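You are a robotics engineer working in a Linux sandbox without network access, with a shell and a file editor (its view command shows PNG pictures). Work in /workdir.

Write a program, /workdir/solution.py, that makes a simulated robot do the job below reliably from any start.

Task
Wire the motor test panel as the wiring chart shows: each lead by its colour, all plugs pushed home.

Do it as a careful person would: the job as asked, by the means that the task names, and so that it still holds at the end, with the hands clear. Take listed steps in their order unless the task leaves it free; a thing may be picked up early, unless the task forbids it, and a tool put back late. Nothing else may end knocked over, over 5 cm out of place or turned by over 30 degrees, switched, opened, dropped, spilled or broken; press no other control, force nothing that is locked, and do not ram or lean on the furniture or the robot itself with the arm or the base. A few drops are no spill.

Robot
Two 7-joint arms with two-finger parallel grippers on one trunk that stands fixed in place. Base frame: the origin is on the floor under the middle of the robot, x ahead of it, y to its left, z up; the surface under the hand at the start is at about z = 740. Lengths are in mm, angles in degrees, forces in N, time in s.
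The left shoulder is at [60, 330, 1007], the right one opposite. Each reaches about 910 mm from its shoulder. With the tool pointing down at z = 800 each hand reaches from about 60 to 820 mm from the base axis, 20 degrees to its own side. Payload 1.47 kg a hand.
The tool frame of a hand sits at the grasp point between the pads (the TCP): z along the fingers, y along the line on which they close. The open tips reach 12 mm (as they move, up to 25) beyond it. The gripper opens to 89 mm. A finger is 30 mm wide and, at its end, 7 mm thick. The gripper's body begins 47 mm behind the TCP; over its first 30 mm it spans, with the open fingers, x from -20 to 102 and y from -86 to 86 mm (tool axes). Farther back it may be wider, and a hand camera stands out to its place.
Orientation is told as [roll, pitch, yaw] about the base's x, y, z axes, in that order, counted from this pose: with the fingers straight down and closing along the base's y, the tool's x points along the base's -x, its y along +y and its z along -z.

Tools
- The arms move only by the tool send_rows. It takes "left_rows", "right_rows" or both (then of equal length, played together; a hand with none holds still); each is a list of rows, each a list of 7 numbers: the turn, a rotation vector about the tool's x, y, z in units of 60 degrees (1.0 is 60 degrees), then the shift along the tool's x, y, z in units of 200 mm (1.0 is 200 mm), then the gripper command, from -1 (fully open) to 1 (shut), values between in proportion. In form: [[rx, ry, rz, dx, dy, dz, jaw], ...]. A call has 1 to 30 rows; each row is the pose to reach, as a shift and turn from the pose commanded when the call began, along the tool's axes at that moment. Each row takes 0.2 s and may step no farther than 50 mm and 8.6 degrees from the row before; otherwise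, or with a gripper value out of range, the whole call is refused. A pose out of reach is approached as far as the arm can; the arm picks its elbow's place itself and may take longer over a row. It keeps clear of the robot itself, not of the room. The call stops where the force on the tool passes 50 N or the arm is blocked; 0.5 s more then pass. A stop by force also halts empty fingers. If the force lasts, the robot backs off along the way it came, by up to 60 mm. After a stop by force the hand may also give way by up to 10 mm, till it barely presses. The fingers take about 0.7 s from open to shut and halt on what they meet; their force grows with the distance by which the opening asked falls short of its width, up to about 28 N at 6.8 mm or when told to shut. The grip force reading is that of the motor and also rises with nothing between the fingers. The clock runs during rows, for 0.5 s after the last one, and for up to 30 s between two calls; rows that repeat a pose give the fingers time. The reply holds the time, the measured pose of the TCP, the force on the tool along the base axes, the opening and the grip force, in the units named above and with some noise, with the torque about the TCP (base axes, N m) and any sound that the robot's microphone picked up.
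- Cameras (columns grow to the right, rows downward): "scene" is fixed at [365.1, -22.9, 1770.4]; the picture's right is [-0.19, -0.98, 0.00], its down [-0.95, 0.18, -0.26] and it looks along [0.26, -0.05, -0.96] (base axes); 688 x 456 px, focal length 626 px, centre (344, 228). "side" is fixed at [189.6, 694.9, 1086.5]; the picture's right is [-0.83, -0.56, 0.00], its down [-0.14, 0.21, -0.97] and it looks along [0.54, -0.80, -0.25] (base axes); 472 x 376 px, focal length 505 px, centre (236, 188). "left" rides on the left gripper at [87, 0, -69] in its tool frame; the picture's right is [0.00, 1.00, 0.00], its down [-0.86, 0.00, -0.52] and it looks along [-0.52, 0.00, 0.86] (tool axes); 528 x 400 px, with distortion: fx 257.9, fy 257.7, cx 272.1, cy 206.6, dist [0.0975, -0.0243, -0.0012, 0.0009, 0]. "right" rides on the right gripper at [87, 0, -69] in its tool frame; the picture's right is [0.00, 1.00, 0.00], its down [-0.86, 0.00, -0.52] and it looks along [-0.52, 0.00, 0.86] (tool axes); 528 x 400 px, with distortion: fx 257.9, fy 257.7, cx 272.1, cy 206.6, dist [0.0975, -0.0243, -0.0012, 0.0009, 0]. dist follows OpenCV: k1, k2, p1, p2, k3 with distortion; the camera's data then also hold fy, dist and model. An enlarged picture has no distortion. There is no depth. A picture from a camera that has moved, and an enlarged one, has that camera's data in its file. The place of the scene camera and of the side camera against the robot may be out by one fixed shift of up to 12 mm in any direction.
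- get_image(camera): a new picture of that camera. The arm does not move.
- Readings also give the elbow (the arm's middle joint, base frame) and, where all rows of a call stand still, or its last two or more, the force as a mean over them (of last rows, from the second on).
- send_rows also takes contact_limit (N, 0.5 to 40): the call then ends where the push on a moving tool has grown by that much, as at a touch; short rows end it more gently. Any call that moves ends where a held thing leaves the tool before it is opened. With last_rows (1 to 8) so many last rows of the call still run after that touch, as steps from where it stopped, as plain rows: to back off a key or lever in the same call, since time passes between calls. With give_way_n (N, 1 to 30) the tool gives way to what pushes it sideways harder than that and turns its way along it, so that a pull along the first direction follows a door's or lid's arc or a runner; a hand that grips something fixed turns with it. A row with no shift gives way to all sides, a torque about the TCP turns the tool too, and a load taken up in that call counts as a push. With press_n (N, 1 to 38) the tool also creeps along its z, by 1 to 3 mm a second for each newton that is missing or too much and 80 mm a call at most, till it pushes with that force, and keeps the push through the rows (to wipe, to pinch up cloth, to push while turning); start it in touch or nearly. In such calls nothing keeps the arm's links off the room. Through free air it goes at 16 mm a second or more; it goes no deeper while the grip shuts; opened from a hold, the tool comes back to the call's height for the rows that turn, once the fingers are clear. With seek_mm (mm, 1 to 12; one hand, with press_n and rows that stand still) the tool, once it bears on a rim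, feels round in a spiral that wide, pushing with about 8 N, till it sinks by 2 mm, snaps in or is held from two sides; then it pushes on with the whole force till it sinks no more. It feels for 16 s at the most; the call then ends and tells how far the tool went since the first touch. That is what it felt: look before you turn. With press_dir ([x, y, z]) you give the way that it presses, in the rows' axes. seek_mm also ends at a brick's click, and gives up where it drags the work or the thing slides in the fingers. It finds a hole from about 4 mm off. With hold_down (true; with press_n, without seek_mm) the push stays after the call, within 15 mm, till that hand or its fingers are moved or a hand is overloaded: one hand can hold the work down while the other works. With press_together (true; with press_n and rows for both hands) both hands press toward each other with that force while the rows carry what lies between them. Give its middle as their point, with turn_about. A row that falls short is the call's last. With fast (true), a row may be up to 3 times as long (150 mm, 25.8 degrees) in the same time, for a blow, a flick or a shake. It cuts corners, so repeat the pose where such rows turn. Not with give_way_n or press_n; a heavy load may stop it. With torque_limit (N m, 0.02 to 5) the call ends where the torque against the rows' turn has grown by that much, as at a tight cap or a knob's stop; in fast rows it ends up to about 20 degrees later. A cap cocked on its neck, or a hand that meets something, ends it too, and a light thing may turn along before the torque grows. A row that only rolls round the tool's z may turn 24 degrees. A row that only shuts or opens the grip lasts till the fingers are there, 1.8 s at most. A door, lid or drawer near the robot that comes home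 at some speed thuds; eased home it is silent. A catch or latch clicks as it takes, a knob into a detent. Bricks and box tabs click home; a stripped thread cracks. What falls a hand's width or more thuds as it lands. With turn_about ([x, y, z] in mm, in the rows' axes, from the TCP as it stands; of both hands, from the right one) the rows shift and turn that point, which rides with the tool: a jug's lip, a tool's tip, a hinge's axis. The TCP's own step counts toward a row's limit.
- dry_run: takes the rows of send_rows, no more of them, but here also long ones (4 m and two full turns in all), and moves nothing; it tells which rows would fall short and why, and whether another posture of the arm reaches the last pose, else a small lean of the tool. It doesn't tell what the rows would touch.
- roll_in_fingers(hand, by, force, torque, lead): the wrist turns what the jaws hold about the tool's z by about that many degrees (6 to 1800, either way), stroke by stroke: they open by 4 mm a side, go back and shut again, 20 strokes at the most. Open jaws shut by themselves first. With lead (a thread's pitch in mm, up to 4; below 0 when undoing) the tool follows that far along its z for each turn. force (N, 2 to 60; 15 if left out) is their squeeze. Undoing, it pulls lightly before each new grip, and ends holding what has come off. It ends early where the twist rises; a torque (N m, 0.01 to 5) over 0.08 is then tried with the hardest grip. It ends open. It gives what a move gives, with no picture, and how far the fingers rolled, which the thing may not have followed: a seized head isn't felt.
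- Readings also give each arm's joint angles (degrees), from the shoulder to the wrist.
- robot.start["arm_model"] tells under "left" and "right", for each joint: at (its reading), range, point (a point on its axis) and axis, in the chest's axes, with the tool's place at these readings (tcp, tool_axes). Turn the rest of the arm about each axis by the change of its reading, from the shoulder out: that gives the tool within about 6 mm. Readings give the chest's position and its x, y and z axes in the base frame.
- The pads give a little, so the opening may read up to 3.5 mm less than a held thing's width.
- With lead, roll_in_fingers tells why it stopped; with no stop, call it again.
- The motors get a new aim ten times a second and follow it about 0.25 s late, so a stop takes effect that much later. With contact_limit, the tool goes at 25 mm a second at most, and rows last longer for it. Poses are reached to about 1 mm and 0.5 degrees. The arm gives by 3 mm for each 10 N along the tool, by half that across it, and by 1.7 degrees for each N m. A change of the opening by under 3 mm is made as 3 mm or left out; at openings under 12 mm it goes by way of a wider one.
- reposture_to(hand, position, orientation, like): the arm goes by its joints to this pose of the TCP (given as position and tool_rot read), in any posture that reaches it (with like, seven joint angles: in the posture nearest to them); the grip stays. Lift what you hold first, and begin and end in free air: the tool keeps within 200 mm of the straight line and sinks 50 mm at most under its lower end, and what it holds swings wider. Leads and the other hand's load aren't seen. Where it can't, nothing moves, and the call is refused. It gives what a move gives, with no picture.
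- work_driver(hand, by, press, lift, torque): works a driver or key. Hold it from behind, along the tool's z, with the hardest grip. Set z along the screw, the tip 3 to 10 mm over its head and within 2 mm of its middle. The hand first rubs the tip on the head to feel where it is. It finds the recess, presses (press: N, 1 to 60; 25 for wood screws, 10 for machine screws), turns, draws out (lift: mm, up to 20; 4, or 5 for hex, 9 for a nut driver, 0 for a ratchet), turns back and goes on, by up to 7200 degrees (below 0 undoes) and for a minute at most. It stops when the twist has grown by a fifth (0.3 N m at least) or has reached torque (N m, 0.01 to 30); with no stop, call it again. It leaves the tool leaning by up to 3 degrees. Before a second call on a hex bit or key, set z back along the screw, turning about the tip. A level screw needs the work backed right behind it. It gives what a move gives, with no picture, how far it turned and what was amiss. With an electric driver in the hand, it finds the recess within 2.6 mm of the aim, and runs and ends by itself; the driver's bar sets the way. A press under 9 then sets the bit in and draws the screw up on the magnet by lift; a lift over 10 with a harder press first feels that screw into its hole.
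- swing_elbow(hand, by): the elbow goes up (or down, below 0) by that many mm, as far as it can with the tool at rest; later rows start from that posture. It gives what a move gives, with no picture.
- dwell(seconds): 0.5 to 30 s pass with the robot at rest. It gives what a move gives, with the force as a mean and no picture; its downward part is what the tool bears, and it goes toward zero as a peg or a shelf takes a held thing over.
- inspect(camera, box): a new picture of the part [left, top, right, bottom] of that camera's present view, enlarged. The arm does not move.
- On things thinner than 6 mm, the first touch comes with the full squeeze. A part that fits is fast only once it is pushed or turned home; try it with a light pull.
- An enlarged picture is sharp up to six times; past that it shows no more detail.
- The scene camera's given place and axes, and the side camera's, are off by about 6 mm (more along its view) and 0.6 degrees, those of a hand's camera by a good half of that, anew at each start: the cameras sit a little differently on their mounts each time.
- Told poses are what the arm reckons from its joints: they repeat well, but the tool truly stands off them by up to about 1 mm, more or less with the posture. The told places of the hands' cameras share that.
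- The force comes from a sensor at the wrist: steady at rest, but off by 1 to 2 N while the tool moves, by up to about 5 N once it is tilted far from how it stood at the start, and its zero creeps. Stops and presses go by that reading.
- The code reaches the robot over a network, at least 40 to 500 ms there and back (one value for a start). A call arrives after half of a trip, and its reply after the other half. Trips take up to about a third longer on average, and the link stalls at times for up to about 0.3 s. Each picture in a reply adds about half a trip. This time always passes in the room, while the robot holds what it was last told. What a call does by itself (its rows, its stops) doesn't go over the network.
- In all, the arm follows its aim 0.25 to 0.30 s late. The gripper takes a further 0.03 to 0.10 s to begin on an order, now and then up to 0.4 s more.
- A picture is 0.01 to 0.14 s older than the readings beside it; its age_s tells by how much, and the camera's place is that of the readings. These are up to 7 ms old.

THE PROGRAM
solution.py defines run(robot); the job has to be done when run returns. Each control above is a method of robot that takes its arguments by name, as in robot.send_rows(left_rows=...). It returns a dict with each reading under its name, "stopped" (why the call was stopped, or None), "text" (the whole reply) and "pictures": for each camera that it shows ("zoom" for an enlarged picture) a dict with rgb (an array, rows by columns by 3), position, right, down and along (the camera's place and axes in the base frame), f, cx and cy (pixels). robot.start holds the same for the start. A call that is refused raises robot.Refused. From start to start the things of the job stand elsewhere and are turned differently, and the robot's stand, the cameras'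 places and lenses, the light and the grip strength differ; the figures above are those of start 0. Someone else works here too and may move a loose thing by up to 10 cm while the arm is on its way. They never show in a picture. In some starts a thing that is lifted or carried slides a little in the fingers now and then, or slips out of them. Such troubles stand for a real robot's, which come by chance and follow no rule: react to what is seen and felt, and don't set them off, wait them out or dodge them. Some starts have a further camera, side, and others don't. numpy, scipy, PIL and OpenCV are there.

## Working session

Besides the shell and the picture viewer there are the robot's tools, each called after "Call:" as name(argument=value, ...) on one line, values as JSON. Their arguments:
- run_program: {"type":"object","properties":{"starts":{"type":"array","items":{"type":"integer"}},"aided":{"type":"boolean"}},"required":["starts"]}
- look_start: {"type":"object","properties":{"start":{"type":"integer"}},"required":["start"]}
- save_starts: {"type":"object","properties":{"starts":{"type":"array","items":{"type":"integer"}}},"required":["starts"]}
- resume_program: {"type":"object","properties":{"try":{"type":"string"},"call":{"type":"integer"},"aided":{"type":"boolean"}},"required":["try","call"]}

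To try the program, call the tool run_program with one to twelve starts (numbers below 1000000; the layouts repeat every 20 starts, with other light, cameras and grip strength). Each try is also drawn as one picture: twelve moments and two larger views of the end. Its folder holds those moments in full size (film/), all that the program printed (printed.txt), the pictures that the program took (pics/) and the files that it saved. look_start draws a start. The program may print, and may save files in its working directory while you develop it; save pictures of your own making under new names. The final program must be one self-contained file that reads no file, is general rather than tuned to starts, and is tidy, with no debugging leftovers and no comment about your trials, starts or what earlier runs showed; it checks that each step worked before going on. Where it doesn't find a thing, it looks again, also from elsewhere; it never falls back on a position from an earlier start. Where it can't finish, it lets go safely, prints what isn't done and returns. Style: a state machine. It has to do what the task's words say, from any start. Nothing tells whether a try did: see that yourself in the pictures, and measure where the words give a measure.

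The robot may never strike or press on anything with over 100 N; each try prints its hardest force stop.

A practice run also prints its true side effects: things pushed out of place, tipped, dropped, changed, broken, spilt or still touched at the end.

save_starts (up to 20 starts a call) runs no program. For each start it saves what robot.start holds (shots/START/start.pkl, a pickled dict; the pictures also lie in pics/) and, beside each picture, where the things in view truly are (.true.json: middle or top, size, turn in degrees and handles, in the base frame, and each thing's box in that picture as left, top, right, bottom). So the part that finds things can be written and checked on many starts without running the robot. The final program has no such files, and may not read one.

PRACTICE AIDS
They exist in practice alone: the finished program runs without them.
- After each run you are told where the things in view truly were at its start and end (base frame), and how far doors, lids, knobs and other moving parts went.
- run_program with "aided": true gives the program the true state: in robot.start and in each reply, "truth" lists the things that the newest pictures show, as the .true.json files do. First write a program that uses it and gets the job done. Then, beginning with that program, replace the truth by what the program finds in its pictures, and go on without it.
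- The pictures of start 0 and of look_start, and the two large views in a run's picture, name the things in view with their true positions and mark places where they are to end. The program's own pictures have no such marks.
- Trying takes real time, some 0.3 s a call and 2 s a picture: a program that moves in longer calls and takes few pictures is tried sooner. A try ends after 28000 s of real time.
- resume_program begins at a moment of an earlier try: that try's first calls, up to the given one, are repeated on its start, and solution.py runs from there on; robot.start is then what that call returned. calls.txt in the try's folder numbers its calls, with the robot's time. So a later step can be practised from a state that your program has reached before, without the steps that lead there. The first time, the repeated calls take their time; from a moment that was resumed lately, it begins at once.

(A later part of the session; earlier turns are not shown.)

```bash
cd /workdir && cat src/f_plugs.py src/dev.py
```

```text
# ---------------------------------------------------------------- finding plugs

@dataclass
class Plug:
    """Where a plug is: the tip of its pin, and the way that the pin points."""
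    colour: str
    tip: np.ndarray
    axis: np.ndarray
    score: float = 0.0
    views: list = field(default_factory=list)

    def at(self, station):
        return self.tip - np.multiply.outer(station, self.axis)

    @property
    def middle(self):
        return self.at(MIDDLE)

    @property
    def pitch(self):
        return float(np.degrees(np.arcsin(self.axis[2])))

    def bedded(self, top):
        """The plug set right down on a surface at that height, if it was seen nearly on it."""
        axis = unit(self.axis * [1, 1, abs(self.pitch) > 2.3])
        plug = replace(self, tip=self.middle + MIDDLE * axis, axis=axis)
        clear = (plug.at([1.5, PIN_END, BODY_END])[:, 2] - [PIN_R, BODY_R, BODY_R]).min() - top
        return replace(plug, tip=plug.tip - UP * clear) if -4 < clear < 2.8 else self

    def surround(self, margin):
        """Points all round the plug, for framing a picture."""
        return (self.at([0, PLUG_END])[:, None] + margin * np.vstack([np.eye(3), -np.eye(3)]))


def ramp(x, low, high):
    return np.clip((x - low) / (high - low), 0, 1)


def likeness(rgb, colour):
    """How much each pixel looks like a lead's colour, or like brass."""
    light = np.log(rgb.astype(np.float32) + 8)
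    u, v = light[..., 0] - light[..., 1], light[..., 2] - light[..., 1]
    if colour == "red":
        return ramp(u + 0.3 * v, 0.2, 0.6)
    if colour == "green":
        return ramp(np.minimum(-u, -v), 0.1, 0.4)
    if colour == "blue":
        return ramp((v - u) / 2, 0.12, 0.34)
    golden = ramp(np.abs(u - 0.12), 0.45, 0.25)
    if colour == "yellow":
        return ramp(-v, 0.35, 0.85) * golden
    if colour == "brass":
        return ramp(-v, 0.1, 0.65) * golden * (1 - 0.6 * ramp(-v, 0.85, 1.1))
    grey = ramp(np.hypot(u, v), 0.4, 0.2)
    lightness = light.max(-1)
    return (5.6 - grey * lightness - (1 - grey) * np.maximum(lightness, 4.9)) / 0.55


def plug_match(body, brass, spots, headings, step):
    """How well level plugs with their middles at some pixels of two plan views fit them."""
    ahead = level(headings)[None, :, None, :2] / step
    left = level(headings + 90)[None, :, None, :2] / step

    def read(image, station, side):
        at = spots[:, None, None] + (MIDDLE - station.reshape(-1, 1)) * ahead \
            + side.reshape(-1, 1) * left
        at = at.reshape(len(spots), -1, 2).astype(np.float32)
        values = cv2.remap(image, at[..., 1], at[..., 0], cv2.INTER_LINEAR,
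                           borderMode=cv2.BORDER_REPLICATE)
        return values.reshape(len(spots), len(headings), -1)

    def mean(image, stations, sides):
        return read(image, *np.meshgrid(stations, sides)).mean(-1)

    def beside(image, stations, side):
        one, other = mean(image, stations, [side]), mean(image, stations, [-side])
        return 0.7 * np.maximum(one, other) + 0.3 * np.minimum(one, other)

    along, pin_along, arc = [18, 24, 30, 35, 41], [2.5, 6, 9, 12.5], np.linspace(-1.6, 1.6, 9)
    inside = np.minimum(mean(body, along[:3], [-4, 0, 4]), mean(body, along[2:], [-4, 0, 4]))
    pin = mean(brass, pin_along, [0])
    marks = [inside - beside(body, along, 10), inside - beside(body, [9, 12], 5),
             mean(body, [46, 49, 52], [-1.5, 1.5]) - beside(body, [49, 53], 7.5),
             pin - beside(brass, pin_along[:3], 4.5),
             pin - 0.85 * read(brass, -6 * np.cos(arc), 6 * np.sin(arc)).max(-1)]
    return np.prod(np.clip(marks, 0, 0.9), axis=0) ** 0.2


def spot_plugs(view, colour, height, count=5):
    """The likeliest places of level plugs of a colour at that height in a view."""
    step = 1.25
    reach = (view.place[2] - height) / -view.axes[2, 2]
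    grid = plane_grid(view.place + view.axes[:, 2] * reach, 420, step)
    seen = view.sees(grid)
    body, brass = (view.sample(likeness(view.rgb, name), grid) for name in (colour, "brass"))
    thick = cv2.erode(cv2.GaussianBlur(body, (0, 0), 1), np.ones((3, 3)))
    thick -= cv2.morphologyEx(thick, cv2.MORPH_OPEN, np.ones((17, 17)))
    thin = cv2.morphologyEx(brass, cv2.MORPH_TOPHAT, np.ones((7, 7)))
    promise = np.clip(thick, 0, 0.6) * np.clip(cv2.dilate(thin, np.ones((37, 37))), 0, 0.4) * seen
    promise[::2, ::2] = promise[1::2, 1::2] = 0
    spots = np.column_stack(np.unravel_index(np.argsort(-promise, axis=None)[:2500], seen.shape))
    headings = np.arange(0.0, 360.0, 6.0)
    match = plug_match(body, brass, spots, headings, step)
    places, best, plugs = grid[tuple(spots.T)], match.max(1), []
    while len(plugs) < count and best.max() > 0.15:
        k = best.argmax()
        axis = level(headings[match[k].argmax()])
        plugs.append(Plug(colour, places[k] + axis * MIDDLE, axis, float(best[k]), [view]))
        best[np.linalg.norm(places - places[k], axis=1) < 11] = 0
    return plugs


def plug_outline():
    """Points of a plug's outline: station, offset, bulge, outward normal (two), part, weight."""
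    rows = []
    for side in (-1, 1):
        rows += [(s, side * PIN_R, 0, 0, side, 0, 1.0) for s in np.linspace(2.5, 10.5, 5)]
        rows += [(s, side * 6.2, 0, 0, side, 1, 0.7) for s in np.linspace(17.5, 41.5, 7)]
        rows += [(s, side * (4.4 - 0.14 * (s - BODY_END)), 0, 0, side, 3, 0.4) for s in (49, 52)]
        rows += [(PIN_END, side * y, np.sqrt(6.2 ** 2 - y * y), 1, 0, 2, 1.3) for y in (3, 4, 5)]
        rows += [(BODY_END, side * y, -np.sqrt(6.2 ** 2 - y * y), -1, 0, 3, 1.0)
                 for y in (4.9, 5.4)]
        rows += [(0, side * y, np.sqrt(1.2 ** 2 - y * y), 1, 0, 0, 1.6) for y in (0.2, 0.7)]
    outline = np.array(rows, float)
    outline[:, :2] += outline[:, 3:5] * [0.45, -0.25]  # blur eats into the edges
    return outline


OUTLINE = plug_outline()


def outline_points(view, tips, axes):
    """For many poses of a plug: its outline as a view shows it, and the outward normals."""
    station, offset, bulge, forward, sideways = OUTLINE[:, :5].T[..., None]
    core = tips[:, None] - station * axes[:, None]
    sight = unit(view.place - core)
    facing = (sight * axes[:, None]).sum(-1, keepdims=True)
    ahead = unit(axes[:, None] - facing * sight)
    across = np.cross(ahead, sight)
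    return (core + offset * across + bulge * np.abs(facing) * ahead,
            forward * ahead + sideways * across)


def shades(view, colour):
    """A view's likeness to brass, its likeness to a lead's colour, and its lightness."""
    layers = [likeness(view.rgb, "brass"), likeness(view.rgb, colour),
              np.sqrt(view.rgb.mean(-1, dtype=np.float32)) / 2.5]
    return cv2.GaussianBlur(np.dstack(layers), (0, 0), 0.9)


def outline_match(view, image, tips, axes, bands):
    """For many poses of a plug: how clear an edge there is at each point of its outline."""
    points, normals = outline_points(view, tips, axes)
    pin, total = OUTLINE[:, 5] == 0, 0.0
    for band in bands:
        inward = np.where(pin, min(band, 1.3), band)[:, None]
        step = view.sample(image, points - inward * normals) \
            - view.sample(image, points + band * normals)
        colour = np.clip(np.where(pin, step[..., 0], step[..., 1]), -0.2, 1)
        total = total + np.tanh(1.3 * colour + 0.4 * np.abs(step[..., 2]) * (band < 0.6))
    return total / len(bands)


def fit_plug(guess, views, shifts, turns, rounds=11):
    """The pose near a guess whose outline best matches some views.

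    shifts and turns are the uncertainties of the guess: vectors in mm and in degrees."""
    shifts, turns = np.reshape(shifts, (-1, 3)), np.radians(np.reshape(turns, (-1, 3)))
    part, weight = OUTLINE[:, 5], OUTLINE[:, 6] / OUTLINE[:, 6].sum()
    images = [shades(view, guess.colour) for view in views]

    def poses(x):
        axes = unit(guess.axis + np.cross(x[:, len(shifts):] @ turns, guess.axis))
        return guess.at(24.0) + x[:, :len(shifts)] @ shifts + 24 * axes, axes

    def contrasts(x, bands):
        return np.mean([outline_match(view, image, *poses(x), bands)
                        for view, image in zip(views, images)], axis=0)

    random, size = np.random.default_rng(0), len(shifts) + len(turns)
    mean, spread = np.zeros(size), np.eye(size)
    for k in range(rounds):
        band = 2.2 * (0.2 / 2.2) ** (k / (rounds - 1))
        x = random.multivariate_normal(mean, spread, 900 if k == 0 else 260)
        score = contrasts(x, (band, 2 * band) if k > 2 else (band,)) @ weight \
            - 0.004 * (x ** 2).sum(1)
        elite = x[np.argsort(-score)[:26]]
        spread = 0.75 * np.cov(elite.T) * 1.3 + 0.25 * spread * (k > 0)
        mean = elite.mean(0)
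    match = contrasts(mean[None], (1.0,))[0]
    pin, body = match[part == 0].mean(), match[(part == 1) | (part == 2)].mean()
    tip, axis = poses(mean[None])
    return Plug(guess.colour, tip[0], axis[0], float(np.sqrt(max(pin, 0) * max(body, 0))), views)


def fit_standing(views, socket, colour, play=2.5):
    """How far a plug stands proud of a socket, going by its collar, and how clearly it is seen.

    The collar may be seen higher or lower than the socket's given place by play."""
    slips, lifts = np.arange(-2.5, 2.6, 0.5), np.arange(-play, play + 0.1, 0.5)
    heights = np.arange(0.0, 16.1, 0.5)
    rises = lifts[0] - 1.0 + 0.5 * np.arange(len(lifts) + len(heights) - 1)  # blur shortens it
    weight = OUTLINE[:, 6] * np.array([0, 1, 0.3, 1.5])[OUTLINE[:, 5].astype(int)]
    matches = []
    for view in views:
        image, sight = shades(view, colour), unit(view.place - socket)
        aside = socket + slips[:, None, None] * unit(np.cross(UP, sight))
        tips = (aside + (rises[:, None] - PIN_END) * UP).reshape(-1, 3)
        body = outline_match(view, image, tips, np.tile(-UP, (len(tips), 1)), (0.5, 1.0))
        body = (body @ weight / weight.sum()).reshape(len(slips), -1)
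        rays = level(heading_of(sight) + np.arange(-80.0, 81.0, 16.0))
        rim = (aside + (lifts[:, None] - COLLAR_H) * UP).reshape(-1, 1, 3) + COLLAR_R * rays
        step = view.sample(image, rim + 0.9 * rays) - view.sample(image, rim - 0.9 * rays)
        collar = np.tanh(step[..., 2] / 2).mean(1).reshape(len(slips), -1) \
            - 0.015 * (slips[:, None] ** 2 + lifts ** 2)
        matches.append([(collar - collar.max() + body[:, k:k + len(lifts)]).max()
                        for k in range(len(heights))])
    match = np.sqrt((np.maximum(matches, 0) ** 2).mean(0))
    return float(heights[match.argmax()]), float(match.max())


def fit_lying(guess, views, slack=2.5, lean=3.0, rise=1.5):
    """Fit a plug that lies about where guessed, free to be higher or lower in the first view."""
    sight = unit(guess.middle - views[0].place)
    return fit_plug(guess, views, [[slack, 0, 0], [0, slack, 0], sight * rise / -sight[2]],
                    [UP * 6, unit(np.cross(guess.axis, UP)) * lean])


def rest_on_panel(plug, panel):
    """A plug spotted at the bench's level, moved along the line of sight onto what bears it."""
    eye = plug.views[0].place
    for top in panel.origin[2] + np.array([-COLLAR_H, BOARD_TOP]):
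        middle = eye + (plug.middle - eye) * (top + BODY_R - eye[2]) / (plug.middle[2] - eye[2])
        if panel.top_at(middle) > top - 1:
            return replace(plug, tip=middle + MIDDLE * plug.axis)
    return plug


def clutter_map(views):
    """A function that tells how much lies on the bench at some points, from 0 to 1."""
    images = []
    for view in views:
        light = np.log(cv2.GaussianBlur(view.rgb, (0, 0), 1.2).astype(np.float32) + 8)
        bench = np.log(cv2.medianBlur(view.rgb, 41).astype(np.float32) + 8)
        tint = np.ptp(light - np.median(light[::9, ::9], axis=(0, 1)), axis=-1)
        marks = np.maximum(ramp(tint, 0.15, 0.3), ramp(np.abs(light - bench).max(-1), 0.15, 0.3))
        images.append(cv2.dilate(marks, np.ones((17, 17))))

    def clutter(points):
        seen = [np.where(view.sees(points, 12), view.sample(image, points), np.nan)
                for view, image in zip(views, images)]
        return np.nan_to_num(np.fmin.reduce([points[..., 0] * np.nan, *seen]), nan=0.3)

    return clutter




# ======== DEV ========
import pickle as _pk, time as _tm
np.set_printoptions(precision=1, suppress=True, linewidth=200)
class Spy:
    """Logs calls, keeps pictures (as jpg-free png are in pics/) with readings and truth."""
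    def __init__(s, robot):
        s._r=robot; s.start=dict(robot.start); s.Refused=robot.Refused; s.last=robot.start; s.n=0; s.shots=[]; s.tag=''; s.log=open('log.txt','w'); s.t0=_tm.time(); s.truth=None
    def __getattr__(s, name):
        def f(**k):
            try: r=getattr(s._r,name)(**k)
            except s._r.Refused as e:
                s.log.write(f'   REFUSED {name} {e}\n'); s.log.flush(); note('   REFUSED',name,str(e)[:200]); raise
            s.n+=1
            if 'truth' in r: s.truth=r['truth']
            if name in('inspect','get_image'):
                pic=dict(list(r['pictures'].values())[0]); rgb=pic.pop('rgb')
                pic['png']=cv2.imencode('.jpg',rgb[:,:,::-1],[1,97])[1].tobytes()
                pic.update(n=s.n,tag=s.tag,cam=k['camera'],read={a:b for a,b in s.last.items() if a not in('pictures','truth','text','arm_model')},truth=r.get('truth'),extra=dict(SPY_EXTRA))
                with open('shots.pk','ab') as o: _pk.dump(pic,o)
                s.log.write(f'{s.n} {name} {k} [{s.tag}]\n')
                if name=='get_image' and 'left_position' not in r: r={**s.last,**r}
            else:
                s.last=r
                h=k.get('hand') or ('left' if 'left_rows' in k else 'right')
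                ex=[x[:110] for x in r['text'].split('\n') if not x.startswith(('left_','right_','time','chest','left joints','right joints'))]
                o={a:b for a,b in k.items() if a not in('left_rows','right_rows','hand','position','orientation','like')}
                lk=' like_err %.0f'%np.abs(np.array(k['like'])-r[h+'_joint angles']).max() if 'like' in k else ''
                for x in ex:
                    if x.startswith('heard') or 'passed its limit' in x or 'leant' in x or 'blocked' in x: note('      *',s.n,x)
                s.log.write(f"{s.n} t={r['time']} {name[:4]} {h[0]} {r[h+'_position']} {r[h+'_tool_rot']} F{np.array(r.get(h+'_mean force',r[h+'_ft_force']))} g{r[h+'_finger_gap']} q{np.round(r[h+'_joint angles']).astype(int)} el{np.round(r[h+'_elbow']).astype(int)}{lk} {o or ''} {ex or ''}\n")
            s.log.flush()
            return r
        return f
SPY_EXTRA={}
def note(*w):
    with open('notes.txt','a') as o: print(*w,file=o)
def dev_look(job):
    r=job.link.robot
    r.get_image(camera='scene')
    if job.arm: r.get_image(camera=job.arm.side)
    if 'side' in r.start['pictures']: r.get_image(camera='side')
def dev_final(job):
    job.link.robot.get_image(camera='scene')
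    for c,ns in WIRING.items():
        for n in ns: note('   final',c,n,dev_plug(job,Plug(c,job.panel.socket(n)-UP*PIN_END,-UP)))
def dev_fault():
    import traceback; note('   err',traceback.format_exc())

def dev_plug(job,p):
    T=job.link.robot.truth
    s=f'at {p.at(26.5)} h{heading_of(p.axis):.0f} p{np.degrees(np.arcsin(p.axis[2])):.0f}'
    T=[t for t in T or [] if t['name']==p.colour+' plug']
    if not T: return s
    t=min(T,key=lambda t:np.linalg.norm(p.at(26.5)-t['centre']))
    return s+f" err {p.at(26.5)-t['centre']} tilt {t.get('tilt')}"


class _P(_pk.Pickler):
    def persistent_id(s,o):
        if isinstance(o,type) and globals().get(o.__name__) is o and o.__module__==Job.__module__: return o.__name__
        if isinstance(o,Spy): return 'SPY'
        if isinstance(o,np.ndarray) and o.dtype==np.uint8 and o.ndim==3: return 'PIC'
class _U(_pk.Unpickler):
    def persistent_load(s,n): return s.spy if n=='SPY' else None if n=='PIC' else globals()[n]
def dev_state(job,state):
    import io
    spy=job.link.robot; spy.tag=state.name
    note(f"-- {job.link.last['time']:.0f}s #{spy.n} {state.name} {job.lead and job.lead.colour} [{_tm.time()-spy.t0:.0f}]")
    b=io.BytesIO(); _P(b).dump(job)
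    with open('states.pk','ab') as o: _pk.dump((spy.n,state.name,b.getvalue()),o)
    if spy.n>DEV_LIMIT: raise SystemExit('too many calls')
def dev_states(run):
    out=[]
    with open(f'/workdir/runs/{run}/states.pk','rb') as f:
        while True:
            try: out.append(_pk.load(f))
            except EOFError: return out
def dev_load(blob,spy):
    import io
    u=_U(io.BytesIO(blob)); u.spy=spy; job=u.load(); job.overviews=[]
    job.__dict__.setdefault('snapped',set(job.filled)); job.__dict__.setdefault('popped',False)
    return job
DEV_LIMIT=1500
def dev_run(robot):
    spy=Spy(robot)
    try:
        if robot.start['time']<5: return Job(spy).run()
        run,n,name=open('/workdir/resume.txt').read().split()
        blob=[b for k,s,b in dev_states(run) if k==int(n) and s==name][0]
        job=dev_load(blob,spy); spy.n=int(n); spy.last=job.link.last
        job.run(State[name])
    except SystemExit as e: print(e)
```

```bash
cd /workdir && cat src/g_plan.py
```

```text
# ---------------------------------------------------------------- planning

OPEN_GAP, HELD_GAP, RELEASE_GAP = 26.0, 12.0, 23.0
LIFT, HOVER, HOIST, TRAIL = 45.0, 26.0, 450.0, 45.0
REAR_CORNER, FRONT_CORNER = np.array([[-PAD_HALF, 0, PAD_TIP], [PAD_HALF, 0, PAD_TIP]])
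STARTED = 11.5  # how deep the pin is pushed before the hand moves up to the plug's neck


@dataclass
class Hold:
    """How a plug sits in the hand: the tip of its pin and its axis, in the tool frame."""
    tip: np.ndarray
    axis: np.ndarray

    @classmethod
    def of(cls, plug, p, R):
        return cls((plug.tip - p) @ R, plug.axis @ R)

    def plug(self, colour, p, R):
        return Plug(colour, p + R @ self.tip, R @ self.axis)

    def balls(self):
        stations = np.array([3.0, 20, 38, 52])[:, None]
        return np.column_stack([self.tip - stations * self.axis, [3, 7, 7, 5]])

    def turned(self, R, way):
        """Tool axes near R with which the pin points that way."""
        return Rotation.from_rotvec(np.cross(R @ self.axis, way)).as_matrix() @ R

    def upright(self, headings):
        """Tool axes that stand the plug on its pin, with the camera to these headings."""
        tilt = np.degrees(np.arctan2(self.axis[0], self.axis[2]))
        return self.turned(tool_axes(headings, -tilt), -UP)


@dataclass(frozen=True)
class Grasp:
    """A way to take a plug: leaning by an angle to its axis, or from above (90) at a station."""
    angle: float
    station: float = MIDDLE
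    flipped: bool = False
    gap: float = OPEN_GAP
    cost: float = 0.0

    @property
    def leaning(self):
        return self.angle < 90

    @property
    def by_end(self):
        return not 0 < self.station < PLUG_END

    def pose(self, plug):
        side = unit(np.cross(UP, plug.axis))
        frame = np.column_stack([plug.axis, side, np.cross(plug.axis, side)])
        R = frame @ tool_axes(180 * self.flipped, 90 - self.angle)
        if not self.leaning:
            return plug.at(self.station) - 2.8 * frame[:, 2] - R[:, 2] * PAD_TIP, R
        station = max(36.5, STARTED + 1.5 + 2 * PAD_HALF * np.sin(np.radians(self.angle)))
        return plug.at(station) - 5.2 * frame[:, 2] - R @ REAR_CORNER, R

    def usual_hold(self):
        plug = Plug("", np.zeros(3), level(0.0))
        return Hold.of(plug, *self.pose(plug))

    def fits(self, room, plug):
        """Whether the open hand has room there and on its way down."""
        p, R = self.pose(plug)
        p, R = p + np.outer([0, 15, LIFT], UP), np.tile(R, (3, 1, 1))
        return room.ball_room(p, R, finger_balls(self.gap), bench=False).min() > 0.7 \
            and room.ball_room(p, R, body_balls(self.gap)).min() > 5


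LEANING = [Grasp(angle, gap=gap, cost=cost + (OPEN_GAP - gap) / 4)
           for gap in (OPEN_GAP, 20) for angle, cost in ((35, 0), (45, 0.3), (55, 0.8))]
FROM_ABOVE = [Grasp(90, station, flipped, gap, cost + 2 * flipped + (OPEN_GAP - gap) / 8)
              for station, cost in ((MIDDLE, 0), (40, 0.5), (19, 0.6), (50, 1.5), (8, 2))
              for flipped in (False, True) for gap in (OPEN_GAP, 19)]
BY_END = [Grasp(90, station, flipped, gap, cost + 0.5 * flipped)
          for station, gap, cost in ((-7, 10, 0), (64, 15, 0.5)) for flipped in (False, True)]


@dataclass
class Goals:
    """Tool poses at which a carry may end, and their costs.

    The cord may be hoisted over a point on the way; it ends up running toward its tether.
    From a goal the hand has to be able to go on down by sink."""
    places: np.ndarray
    axes: np.ndarray
    costs: np.ndarray
    sink: float = LIFT
    over: np.ndarray = None
    tether: np.ndarray = None

    @classmethod
    def single(cls, p, R):
        return cls(p[None], R[None], np.zeros(1))

    def within_reach(self, arm):
        near = in_reach(arm, self.places, self.axes)
        return replace(self, places=self.places[near], axes=self.axes[near], costs=self.costs[near])

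    def wrapping(self, places, axes):
        """The costs of carries for bringing the hand between the plug and its tether."""
        if self.tether is None:
            return 0.0
        late = slice(places.shape[1] * (1 if self.over is None else 3) // 4, None)
        toward = (self.tether - places[:, late]) * [1, 1, 0]
        facing = ramp((unit(toward) * axes[:, late, :, 0]).sum(-1), -0.1, 0.7)
        taut = 1 + 5 * ramp(np.linalg.norm(toward, axis=-1), 90, 220)
        return (facing * (taut if self.over is None else 2.5)).max(1)

    def stretching(self, rears):
        """The costs of carries for drawing the cord tighter than it lay."""
        if self.tether is None or self.over is not None:
            return 0.0
        span = np.linalg.norm(rears - self.tether, axis=-1)
        return np.maximum(0, span.max(1) - np.maximum(span[:, 0], CORD_LENGTH - 95)) / 10


@dataclass
class Target:
    """A socket to fill, and where the lead's other plug is seated or is to land."""
    socket: str
    anchor: np.ndarray = None
    landing: Plug = None
    cost: float = 0.0

    def goals(self, room, hold):
        """Hand poses over the socket from which a held plug can be pushed home."""
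        R, hole = hold.upright(np.arange(0.0, 360.0, 15.0)), room.panel.socket(self.socket)
        started = hole - UP * (STARTED + 1.5) - R @ hold.tip
        seated = hole + UP * (BODY_END - PIN_END) - R @ FRONT_CORNER
        body, fingers = body_balls(RELEASE_GAP), finger_balls(RELEASE_GAP)
        clear = np.min([room.ball_room(p, R, body)
                        for p in (started, seated, seated - 60 * R[..., 2])], axis=0)
        snug = room.ball_room(started + 3 * UP, R, fingers)
        costs = np.maximum(0, 25 - clear) / 12 + np.maximum(0, 4 - snug) / 3 \
            + room.among_cords(started, R, body) / 15 + self.cost
        good = (clear > 6) & (snug > 1)
        hover = max(HOVER, 80 - (hold.tip - CAMERA_AT) @ hold.axis)  # to see the hole from above
        over = self.landing and self.landing.middle + UP * HOIST
        return Goals((hole + UP * hover - R @ hold.tip)[good], R[good], costs[good],
                     hover + STARTED, over, over if self.landing else self.anchor)


@dataclass
class Way:
    """A planned carry: the tool's poses and the arm's postures along it."""
    places: np.ndarray
    axes: np.ndarray
    postures: np.ndarray
    cost: float

    def part(self, which):
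        return Way(self.places[which], self.axes[which], self.postures[which], self.cost)


@dataclass
class Plan:
    """Which arm takes a plug and how; with a place, the plug is laid there first."""
    arm: Arm
    plug: Plug
    grasp: Grasp
    way: Way
    target: Target = None
    place: Plug = None


def cheapest(plans):
    return min((plan for plan in plans if plan), key=lambda plan: plan.way.cost, default=None)


def in_reach(arm, p, R):
    """A quick test of poses: whether the wrist could be within the arm's span."""
    tcp, tool, places, _ = arm.chain.forward(arm.chain.zero)
    elbow_side = tool[0].T @ (places[0, 5] - tcp[0])
    span = np.linalg.norm(p + R[..., 2] * elbow_side[2] - places[0, 0], axis=-1)
    return (span < 690) & (span > 200)


def ease(s, start, end):
    x = ramp(s, start, end)
    return 0.5 * x + 0.5 * x * x * (3 - 2 * x)


def rear_tracks(first, last, over):
    """Tracks for the rear of a carried plug, each with its share of the turn and its cost."""
    if over is not None:
        s = np.linspace(0, 1, 33)[:, None]
        at = first + ease(s, 0.12, 0.5) * (over - first) + ease(s, 0.62, 0.97) * (last - over)
        at[:, 2:] = first[2] + ease(s, 0, 0.38) * (over[2] - first[2]) \
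            + ease(s, 0.48, 1) * (last[2] - over[2])
        return [(at, ease(s, *turning), cost)
                for turning, cost in (((0, 0.55), 0.0), ((0.2, 0.6), 0.1), ((0.3, 0.95), 0.8))]
    s, tracks = np.linspace(0, 1, 21)[:, None], []
    for turning, going, cost in (((0, 1), (0, 1), 0.0), ((0, 0.6), (0.3, 1), 0.2),
                                 ((0.3, 1), (0, 0.65), 0.3)):
        for raised in (0.0, 50.0, 100.0):
            at = first + ease(s, going[0], min(going[1], 0.82 if raised else 1)) * (last - first)
            at[:, 2:] = first[2] + ease(s, 0, 0.35) * (last[2] + raised - first[2]) \
                - raised * ease(s, 0.8, 1)
            tracks.append((at, ease(s, *turning), cost + raised / 80))
    return tracks


def carry_paths(hold, p0, R0, goals):
    """Candidate carries to some goals: their tool places, tool axes and costs."""
    rear = hold.tip - PLUG_END * hold.axis
    places, axes, costs = [], [], []
    for p1, R1, extra in zip(goals.places, goals.axes, goals.costs):
        tracks = rear_tracks(p0 + R0 @ rear, p1 + R1 @ rear, goals.over)
        at, share, cost = (np.array(column) for column in zip(*tracks))
        least = wrap(heading_of(R1[:, 1]) - heading_of(R0[:, 1]))
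        for swing in [least] + [least - 360 * np.sign(least)] * (abs(least) > 110):
            tilt = Rotation.from_matrix(turn(-swing * UP) @ R1 @ R0.T).as_rotvec(degrees=True)
            flat = share.reshape(-1, 1)
            R = (turn(flat * swing * UP) @ turn(flat * tilt) @ R0).reshape(len(at), -1, 3, 3)
            places.append(at - R @ rear)
            axes.append(R)
            costs.append(extra + cost + abs(swing) / 300)
    return np.concatenate(places), np.concatenate(axes), np.concatenate(costs)


def best_carry(arm, room, hold, p0, R0, starts, start_costs, goals):
    """The best carry from any of some postures to any of some goals, or None."""
    if not len(goals.places) or not len(starts):
        return None
    places, axes, costs = carry_paths(hold, p0, R0, goals)
    balls = np.vstack([body_balls(HELD_GAP), finger_balls(HELD_GAP)[::5], hold.balls()])
    p, R = places[:, 2::2].reshape(-1, 3), axes[:, 2::2].reshape(-1, 3, 3)
    clear = room.ball_room(p, R, balls).reshape(len(places), -1).min(1)
    cords = room.among_cords(p, R, balls).reshape(len(places), -1)
    tips = places + axes @ hold.tip
    raking = room.among_cords(p, R, hold.balls()[:1], LOW_ARCHES).reshape(len(places), -1) \
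        * np.linalg.norm(np.diff(tips[:, ::2, :2], axis=1), axis=-1)
    costs = costs + (cords[:, :-1].max(1) + cords.mean(1)) / 18 + raking.sum(1) / 1500 \
        + np.maximum(0, 20 - clear) / 10 + goals.wrapping(places, axes) \
        + goals.stretching(tips - PLUG_END * axes @ hold.axis)
    free = np.flatnonzero(clear > 8)
    free = free[np.argsort(costs[free])[:300 // len(starts)]]
    path, start = (a.ravel() for a in np.meshgrid(free, np.arange(len(starts))))
    cost, track = costs[path] + start_costs[start], starts[start][:, None]
    for k in range(1, places.shape[1]):
        if not len(path):
            return None
        q, reached = arm.chain.solve(places[path, k], axes[path, k], track[:, -1], 5, ease=0.1)
        jump = np.abs(q - track[:, -1]).max(1)
        keep = reached & (jump < 0.55)
        cost = cost + 0.8 * arm.chain.strain(q) / places.shape[1] + 0.6 * jump ** 2
        path, cost, track = path[keep], cost[keep], np.concatenate([track, q[:, None]], 1)[keep]
    if not len(path):
        return None
    down, reached = arm.chain.solve(places[path, -1] - UP * goals.sink, axes[path, -1],
                                    track[:, -1], 6)
    cost = cost + 0.5 * np.maximum(arm.chain.strain(track[:, -1]), arm.chain.strain(down))
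    for k in np.flatnonzero(reached)[np.argsort(cost[reached])[:40]]:
        clear = arm.arm_room(room, np.vstack([track[k, ::2], down[k]]), parked=True)
        if clear[1:].min() > min(30, clear[0] - 3):
            return Way(places[path[k]], axes[path[k]], track[k], float(cost[k]))
    return None


def grasp_postures(arm, room, p, R):
    """A few different postures from which the hand can go down to a grasp, and their costs."""
    _, q, cost = arm.postures(room, p + UP * LIFT, R, parked=True)
    if not len(q):
        return q, cost
    down, reached = arm.chain.solve(p, R, q, 5)
    reached &= arm.arm_room(room, down, parked=True) > 22
    cost = 0.5 * (cost + arm.chain.strain(down)) + 0.1 * np.abs(q - arm.joints).max(1)
    chosen = []
    for k in np.argsort(cost):
        if reached[k] and len(chosen) < 3 and all(np.abs(q[k] - q[c]).max() > 1 for c in chosen):
            chosen.append(k)
    return q[chosen], cost[chosen]


def plan_grasp(arm, room, plug, grasp, goals_for):
    """The best carry after that grasp; goals_for gives the goals for a hold."""
    p, R = grasp.pose(plug)
    if not in_reach(arm, p, R):
        return None
    hold = Hold.of(plug, p, R)
    goals = goals_for(hold).within_reach(arm)
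    if not len(goals.places):
        return None
    starts, costs = grasp_postures(arm, room, p, R)
    way = best_carry(arm, room, hold, p + UP * LIFT, R, starts, costs + grasp.cost, goals)
    return way and Plan(arm, plug, grasp, way)


def plan_insertion(arms, room, plug, target, grasps):
    """A plan that takes a lying plug straight to its socket, or None."""
    best, tried = None, set()
    for grasp in grasps:
        if grasp.angle not in tried and grasp.fits(room, plug) \
                and (not best or best.way.cost > target.cost + grasp.cost + 2):
            tried.add(grasp.angle)
            best = cheapest([best] + [plan_grasp(arm, room, plug, grasp,
                                                 lambda hold: target.goals(room, hold))
                                      for arm in arms])
    if best:
        best.target = target
    return best


def footprint(plugs):
    """Points of the bench that a lying plug and the fingers beside it need."""
    along, across = (a.reshape(-1, 1)
                     for a in np.meshgrid(np.arange(-50, 41, 10), [-22, -11, 0, 11, 22]))
    middles, axes = np.array([(plug.middle, plug.axis) for plug in plugs]).transpose(1, 0, 2)
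    return middles[:, None] + along * axes[:, None] + across * np.cross(UP, axes)[:, None]


def landings(room, plug, socket, clutter):
    """Where a lead hoisted by one plug may land its other, on the way to a socket; best first."""
    panel, targets = room.panel, []
    share = np.linspace(0, 1, 15)[:, None]
    for out in level(np.arange(90.0, 271.0, 10.0)):
        spot = SOCKETS[socket] + out * CORD_LENGTH
        if spot[0] < FRONT_EDGE + 45 or not RIGHT_WALL + 110 < spot[1] < LEFT_CLUTTER - 20:
            continue
        spot = panel.to_base([*spot[:2], BENCH_TOP + BODY_R])
        landing = Plug(plug.colour, spot + MIDDLE * panel.axes @ out, panel.axes @ out)
        flight = room.distance(plug.middle + share * (spot - plug.middle))
        cord = SOCKETS[socket] + out * np.linspace(20, 290, 28)[:, None]
        crossed = sum(np.linalg.norm(cord - SOCKETS[name], axis=1).min() < 22
                      for name in room.filled)
        cost = np.linalg.norm(spot - plug.middle) / 250 + 8 * (flight[2:] < 20).mean() \
            + 8 * clutter(footprint([landed(landing)])).mean() + crossed \
            + 3 * (room.distance(panel.to_base(cord) - 6 * UP) < 0).mean()
        targets.append(Target(socket, landing=landing, cost=cost))
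    return sorted(targets, key=lambda target: target.cost)


def landed(landing):
    """The cord keeps some bend, so a plug comes to lie short of where it touched down."""
    return replace(landing, tip=landing.tip - 110 * landing.axis)


def hoist_targets(arms, room, plug, clutter):
    """Ways to begin a lead: hoisted by one plug, and lowered so that the other lands well."""
    chosen = []
    for first, second in (WIRING[plug.colour], WIRING[plug.colour][::-1]):
        later, targets = Room(room.panel, [*room.filled, first]), []
        for target in landings(room, plug, first, clutter)[:7]:
            if len(targets) >= 2 and target.cost + 0.7 > targets[1].cost:
                break
            onward = plan_insertion(arms, later, landed(target.landing),
                                    Target(second, room.panel.socket(first)), LEANING[:2])
            target.cost += min(0.6 * onward.way.cost, 5) if onward else 5
            targets = sorted([*targets, target], key=lambda target: target.cost)
        chosen += targets[:3]
    return sorted(chosen, key=lambda target: target.cost)


def laying_places(arms, room, plug, anchor, clutter):
    """Places on the bench from which a plug could be taken leaning, the handiest first."""
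    panel = room.panel
    spots = [(x, y, BENCH_TOP + BODY_R) for x in range(-285, 100, 30) for y in range(-420, 361, 30)
             if x < BOARD_X[0] - 40 or abs(y) > BOARD_Y + 40]
    headings = np.tile(np.arange(0.0, 360.0, 22.5), len(spots))
    middle, axis = np.repeat(panel.to_base(spots), 16, axis=0), level(headings)
    p, R = LEANING[1].pose(Plug("", np.array([MIDDLE, 0, 0]), level(0.0)))
    spin = turn(np.outer(headings, UP))
    p, R = middle + spin @ p, spin @ R
    good = np.any([in_reach(arm, p - 50 * R[..., 2], R) for arm in arms], axis=0)
    rear = middle - axis * (PLUG_END - MIDDLE)
    if anchor is not None:
        slack = np.linalg.norm((rear - TRAIL * axis - anchor)[:, :2], axis=1)
        good &= slack < CORD_LENGTH - 120
    for back in (0, 30):  # the cord may draw a released plug back
        good[good] = (room.distance((middle - back * axis)[good]) > 40) \
            & (room.ball_room((p - back * axis)[good], R[good], body_balls(OPEN_GAP), False) > 15)
    middle, axis, rear = middle[good], axis[good], rear[good]
    places = [Plug(plug.colour, at + MIDDLE * way, way) for at, way in zip(middle, axis)]
    if not places:
        return []
    source = plug.at(PLUG_END + 110) if anchor is None else anchor
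    costs = np.linalg.norm(middle - plug.middle, axis=1) / 150 \
        + 9 * clutter(footprint(places)).mean(1) \
        + 1.2 * (1 - (unit(rear - source) * axis).sum(1)) + 0.4 * (1 - axis @ plug.axis) \
        + np.maximum(0, np.linalg.norm(middle - panel.origin, axis=1) - 280) / 90 \
        + np.maximum(0, 300 - middle[:, 0]) / 40
    return [(places[k], costs[k]) for k in np.argsort(costs)]


def laying_pose(grasp, hold, place):
    """The hand's pose that lays a held plug level at a place."""
    R = hold.turned(grasp.pose(place)[1], place.axis)
    return place.tip - R @ hold.tip, R


def laying_approach(grasp, hold, place):
    """Where a carry to a place ends: behind it and above it, so that the cord trails."""
    p, R = laying_pose(grasp, hold, place)
    return p - TRAIL * place.axis + UP * LIFT, R


def plan_laying(arms, room, plug, target, clutter, grasps):
    """A plan that lays a plug where it can be taken to its socket from, or None."""
    grasps = sorted((grasp for grasp in grasps if grasp.fits(room, plug)), key=lambda g: g.cost)
    grasps = [next(g for g in grasps if g.flipped == way) for way in {g.flipped for g in grasps}]
    best, tried, good = None, [], 0
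    for place, cost in laying_places(arms, room, plug, target.anchor, clutter) if grasps else []:
        if good >= 3 or len(tried) > 20 or (best and best.way.cost < cost + target.cost + 2.5):
            break
        if any(place.axis @ other.axis > 0.99 and np.linalg.norm(place.tip - other.tip) < 70
               for other in tried):
            continue
        tried.append(place)
        plan = cheapest(plan_grasp(
            arm, room, plug, grasp,
            lambda hold, grasp=grasp: Goals.single(*laying_approach(grasp, hold, place)))
            for arm in arms for grasp in grasps)
        onward = plan and plan_insertion(arms, room, place, target, LEANING[:3])
        if onward:
            plan.place, plan.target = place, target
            plan.way.cost = cost + onward.way.cost + 0.6 * plan.way.cost
            best, good = cheapest([best, plan]), good + 1
    return best


def plan_freeing(arms, room, plug, anchor, clutter, grasps):
    """A plan that pinches a hemmed-in plug by one end and moves it a little, or None."""
    places = [replace(plug, tip=plug.tip + far * way)
              for far in (60, 90) for way in level(np.arange(0.0, 360.0, 30.0))]
    middles = np.array([place.middle for place in places])
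    costs = 6 * clutter(footprint(places)).mean(1) + 0.3 * (np.arange(len(places)) >= 12) \
        + np.maximum(0, 45 - room.distance(middles)) / 15
    if anchor is not None:
        costs += np.maximum(0, np.linalg.norm(middles - anchor, axis=1) - CORD_LENGTH + 110) / 20
    plans = []
    for grasp in (grasp for grasp in grasps if grasp.fits(room, plug)):
        beside = plug.at(grasp.station + np.arange(-15, 16, 5)) \
            + np.array([-11, 11])[:, None, None] * np.cross(UP, plug.axis)
        for k in [k for k in np.argsort(costs) if grasp.fits(room, places[k])][:2]:
            p, R = grasp.pose(places[k])
            costed = replace(grasp, cost=grasp.cost + costs[k] + 5 * clutter(beside).mean())
            plan = cheapest(plan_grasp(arm, room, plug, costed,
                                       lambda hold: Goals.single(p + UP * LIFT, R)) for arm in arms)
            plans.append(plan and replace(plan, place=places[k]))
    return cheapest(plans)


def plan_plug(arms, room, plugs, targets, clutter, grasps_for):
    """The best plan for any of some plugs: straight to a socket, or else to a better place."""
    best = None
    for target in targets:
        for plug in plugs:
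            if not best or best.way.cost > target.cost + 1.5:
                leaning = [grasp for grasp in grasps_for(plug) if grasp.leaning]
                best = cheapest([best, plan_insertion(arms, room, plug, target, leaning)])
    for target in targets:
        for plug in plugs:
            if not best or best.way.cost > target.cost + 6.5:
                upright = [g for g in grasps_for(plug) if not g.leaning and not g.by_end]
                plan = plan_laying(arms, room, plug, target, clutter, upright)
                if plan:
                    plan.way.cost += 3
                best = cheapest([best, plan])
    return best
```

```bash
cd /workdir && cat k10.py lj.py && sed -n 195,204p src/b_motion.py
```

```text
import lj
m,job=lj.load('024_start27',442,'CHOOSE','solution.py'); globals().update({k:v for k,v in m.__dict__.items() if not k.startswith('__')})
arm=job.arm; p,R=arm.pose; print(np.degrees(arm.joints),arm.arm_room(job.room,arm.joints), np.degrees(arm.chain.low),np.degrees(arm.chain.high))
for goal in (p-25*R[:,2],p+15*UP,p+90*UP):
    q=arm.joints
    for s in np.linspace(0,1,4)[1:]:
        q,r=arm.chain.solve(p+s*(goal-p),R,q,4); print('   ',np.degrees(q),r,arm.arm_room(job.room,q))
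m,job=lj.load('024_start17',800,'CARRY','solution.py'); globals().update({k:v for k,v in m.__dict__.items() if not k.startswith('__')})
arm=job.arm; w=job.course.way
print(np.degrees(arm.joints)); print(np.degrees(w.postures[::4]))
for t in job.targets[:4]:
    g=t.goals(job.room,job.hold).within_reach(arm); print(t.socket,t.cost,len(g.places))
    for st in (arm.joints,w.postures[0]):
        way=best_carry(arm,job.room,job.hold,*arm.pose,st[None],np.zeros(1),g); print('  ',way and way.cost)
    h=job.course.grasp.usual_hold(); print(h,job.hold)
    g=t.goals(job.room,h).within_reach(arm); way=best_carry(arm,job.room,h,*arm.pose,st[None],np.zeros(1),g); print('  usual',way and way.cost, [heading_of(a[:,0]) for a in g.axes])
import sys,re,types
def load(name,n,state,src=None):
    src=open(src or f'/workdir/runs/{name}/solution.py').read()
    m=types.ModuleType('sol'); sys.modules['sol']=m; exec(src,m.__dict__)
    blob=[b for k,s,b in m.dev_states(name) if k==n and s==state][0]
    return m,m.dev_load(blob,None)
        return np.array(self.link.last[f"{self.side}_{name}"], float)

    @property
    def pose(self):
        rot = Rotation.from_euler("xyz", self.read("tool_rot"), degrees=True).as_matrix()
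        return self.read("position"), rot @ HAND_DOWN

    @property
    def joints(self):
        return np.radians(self.read("joint angles"))
```

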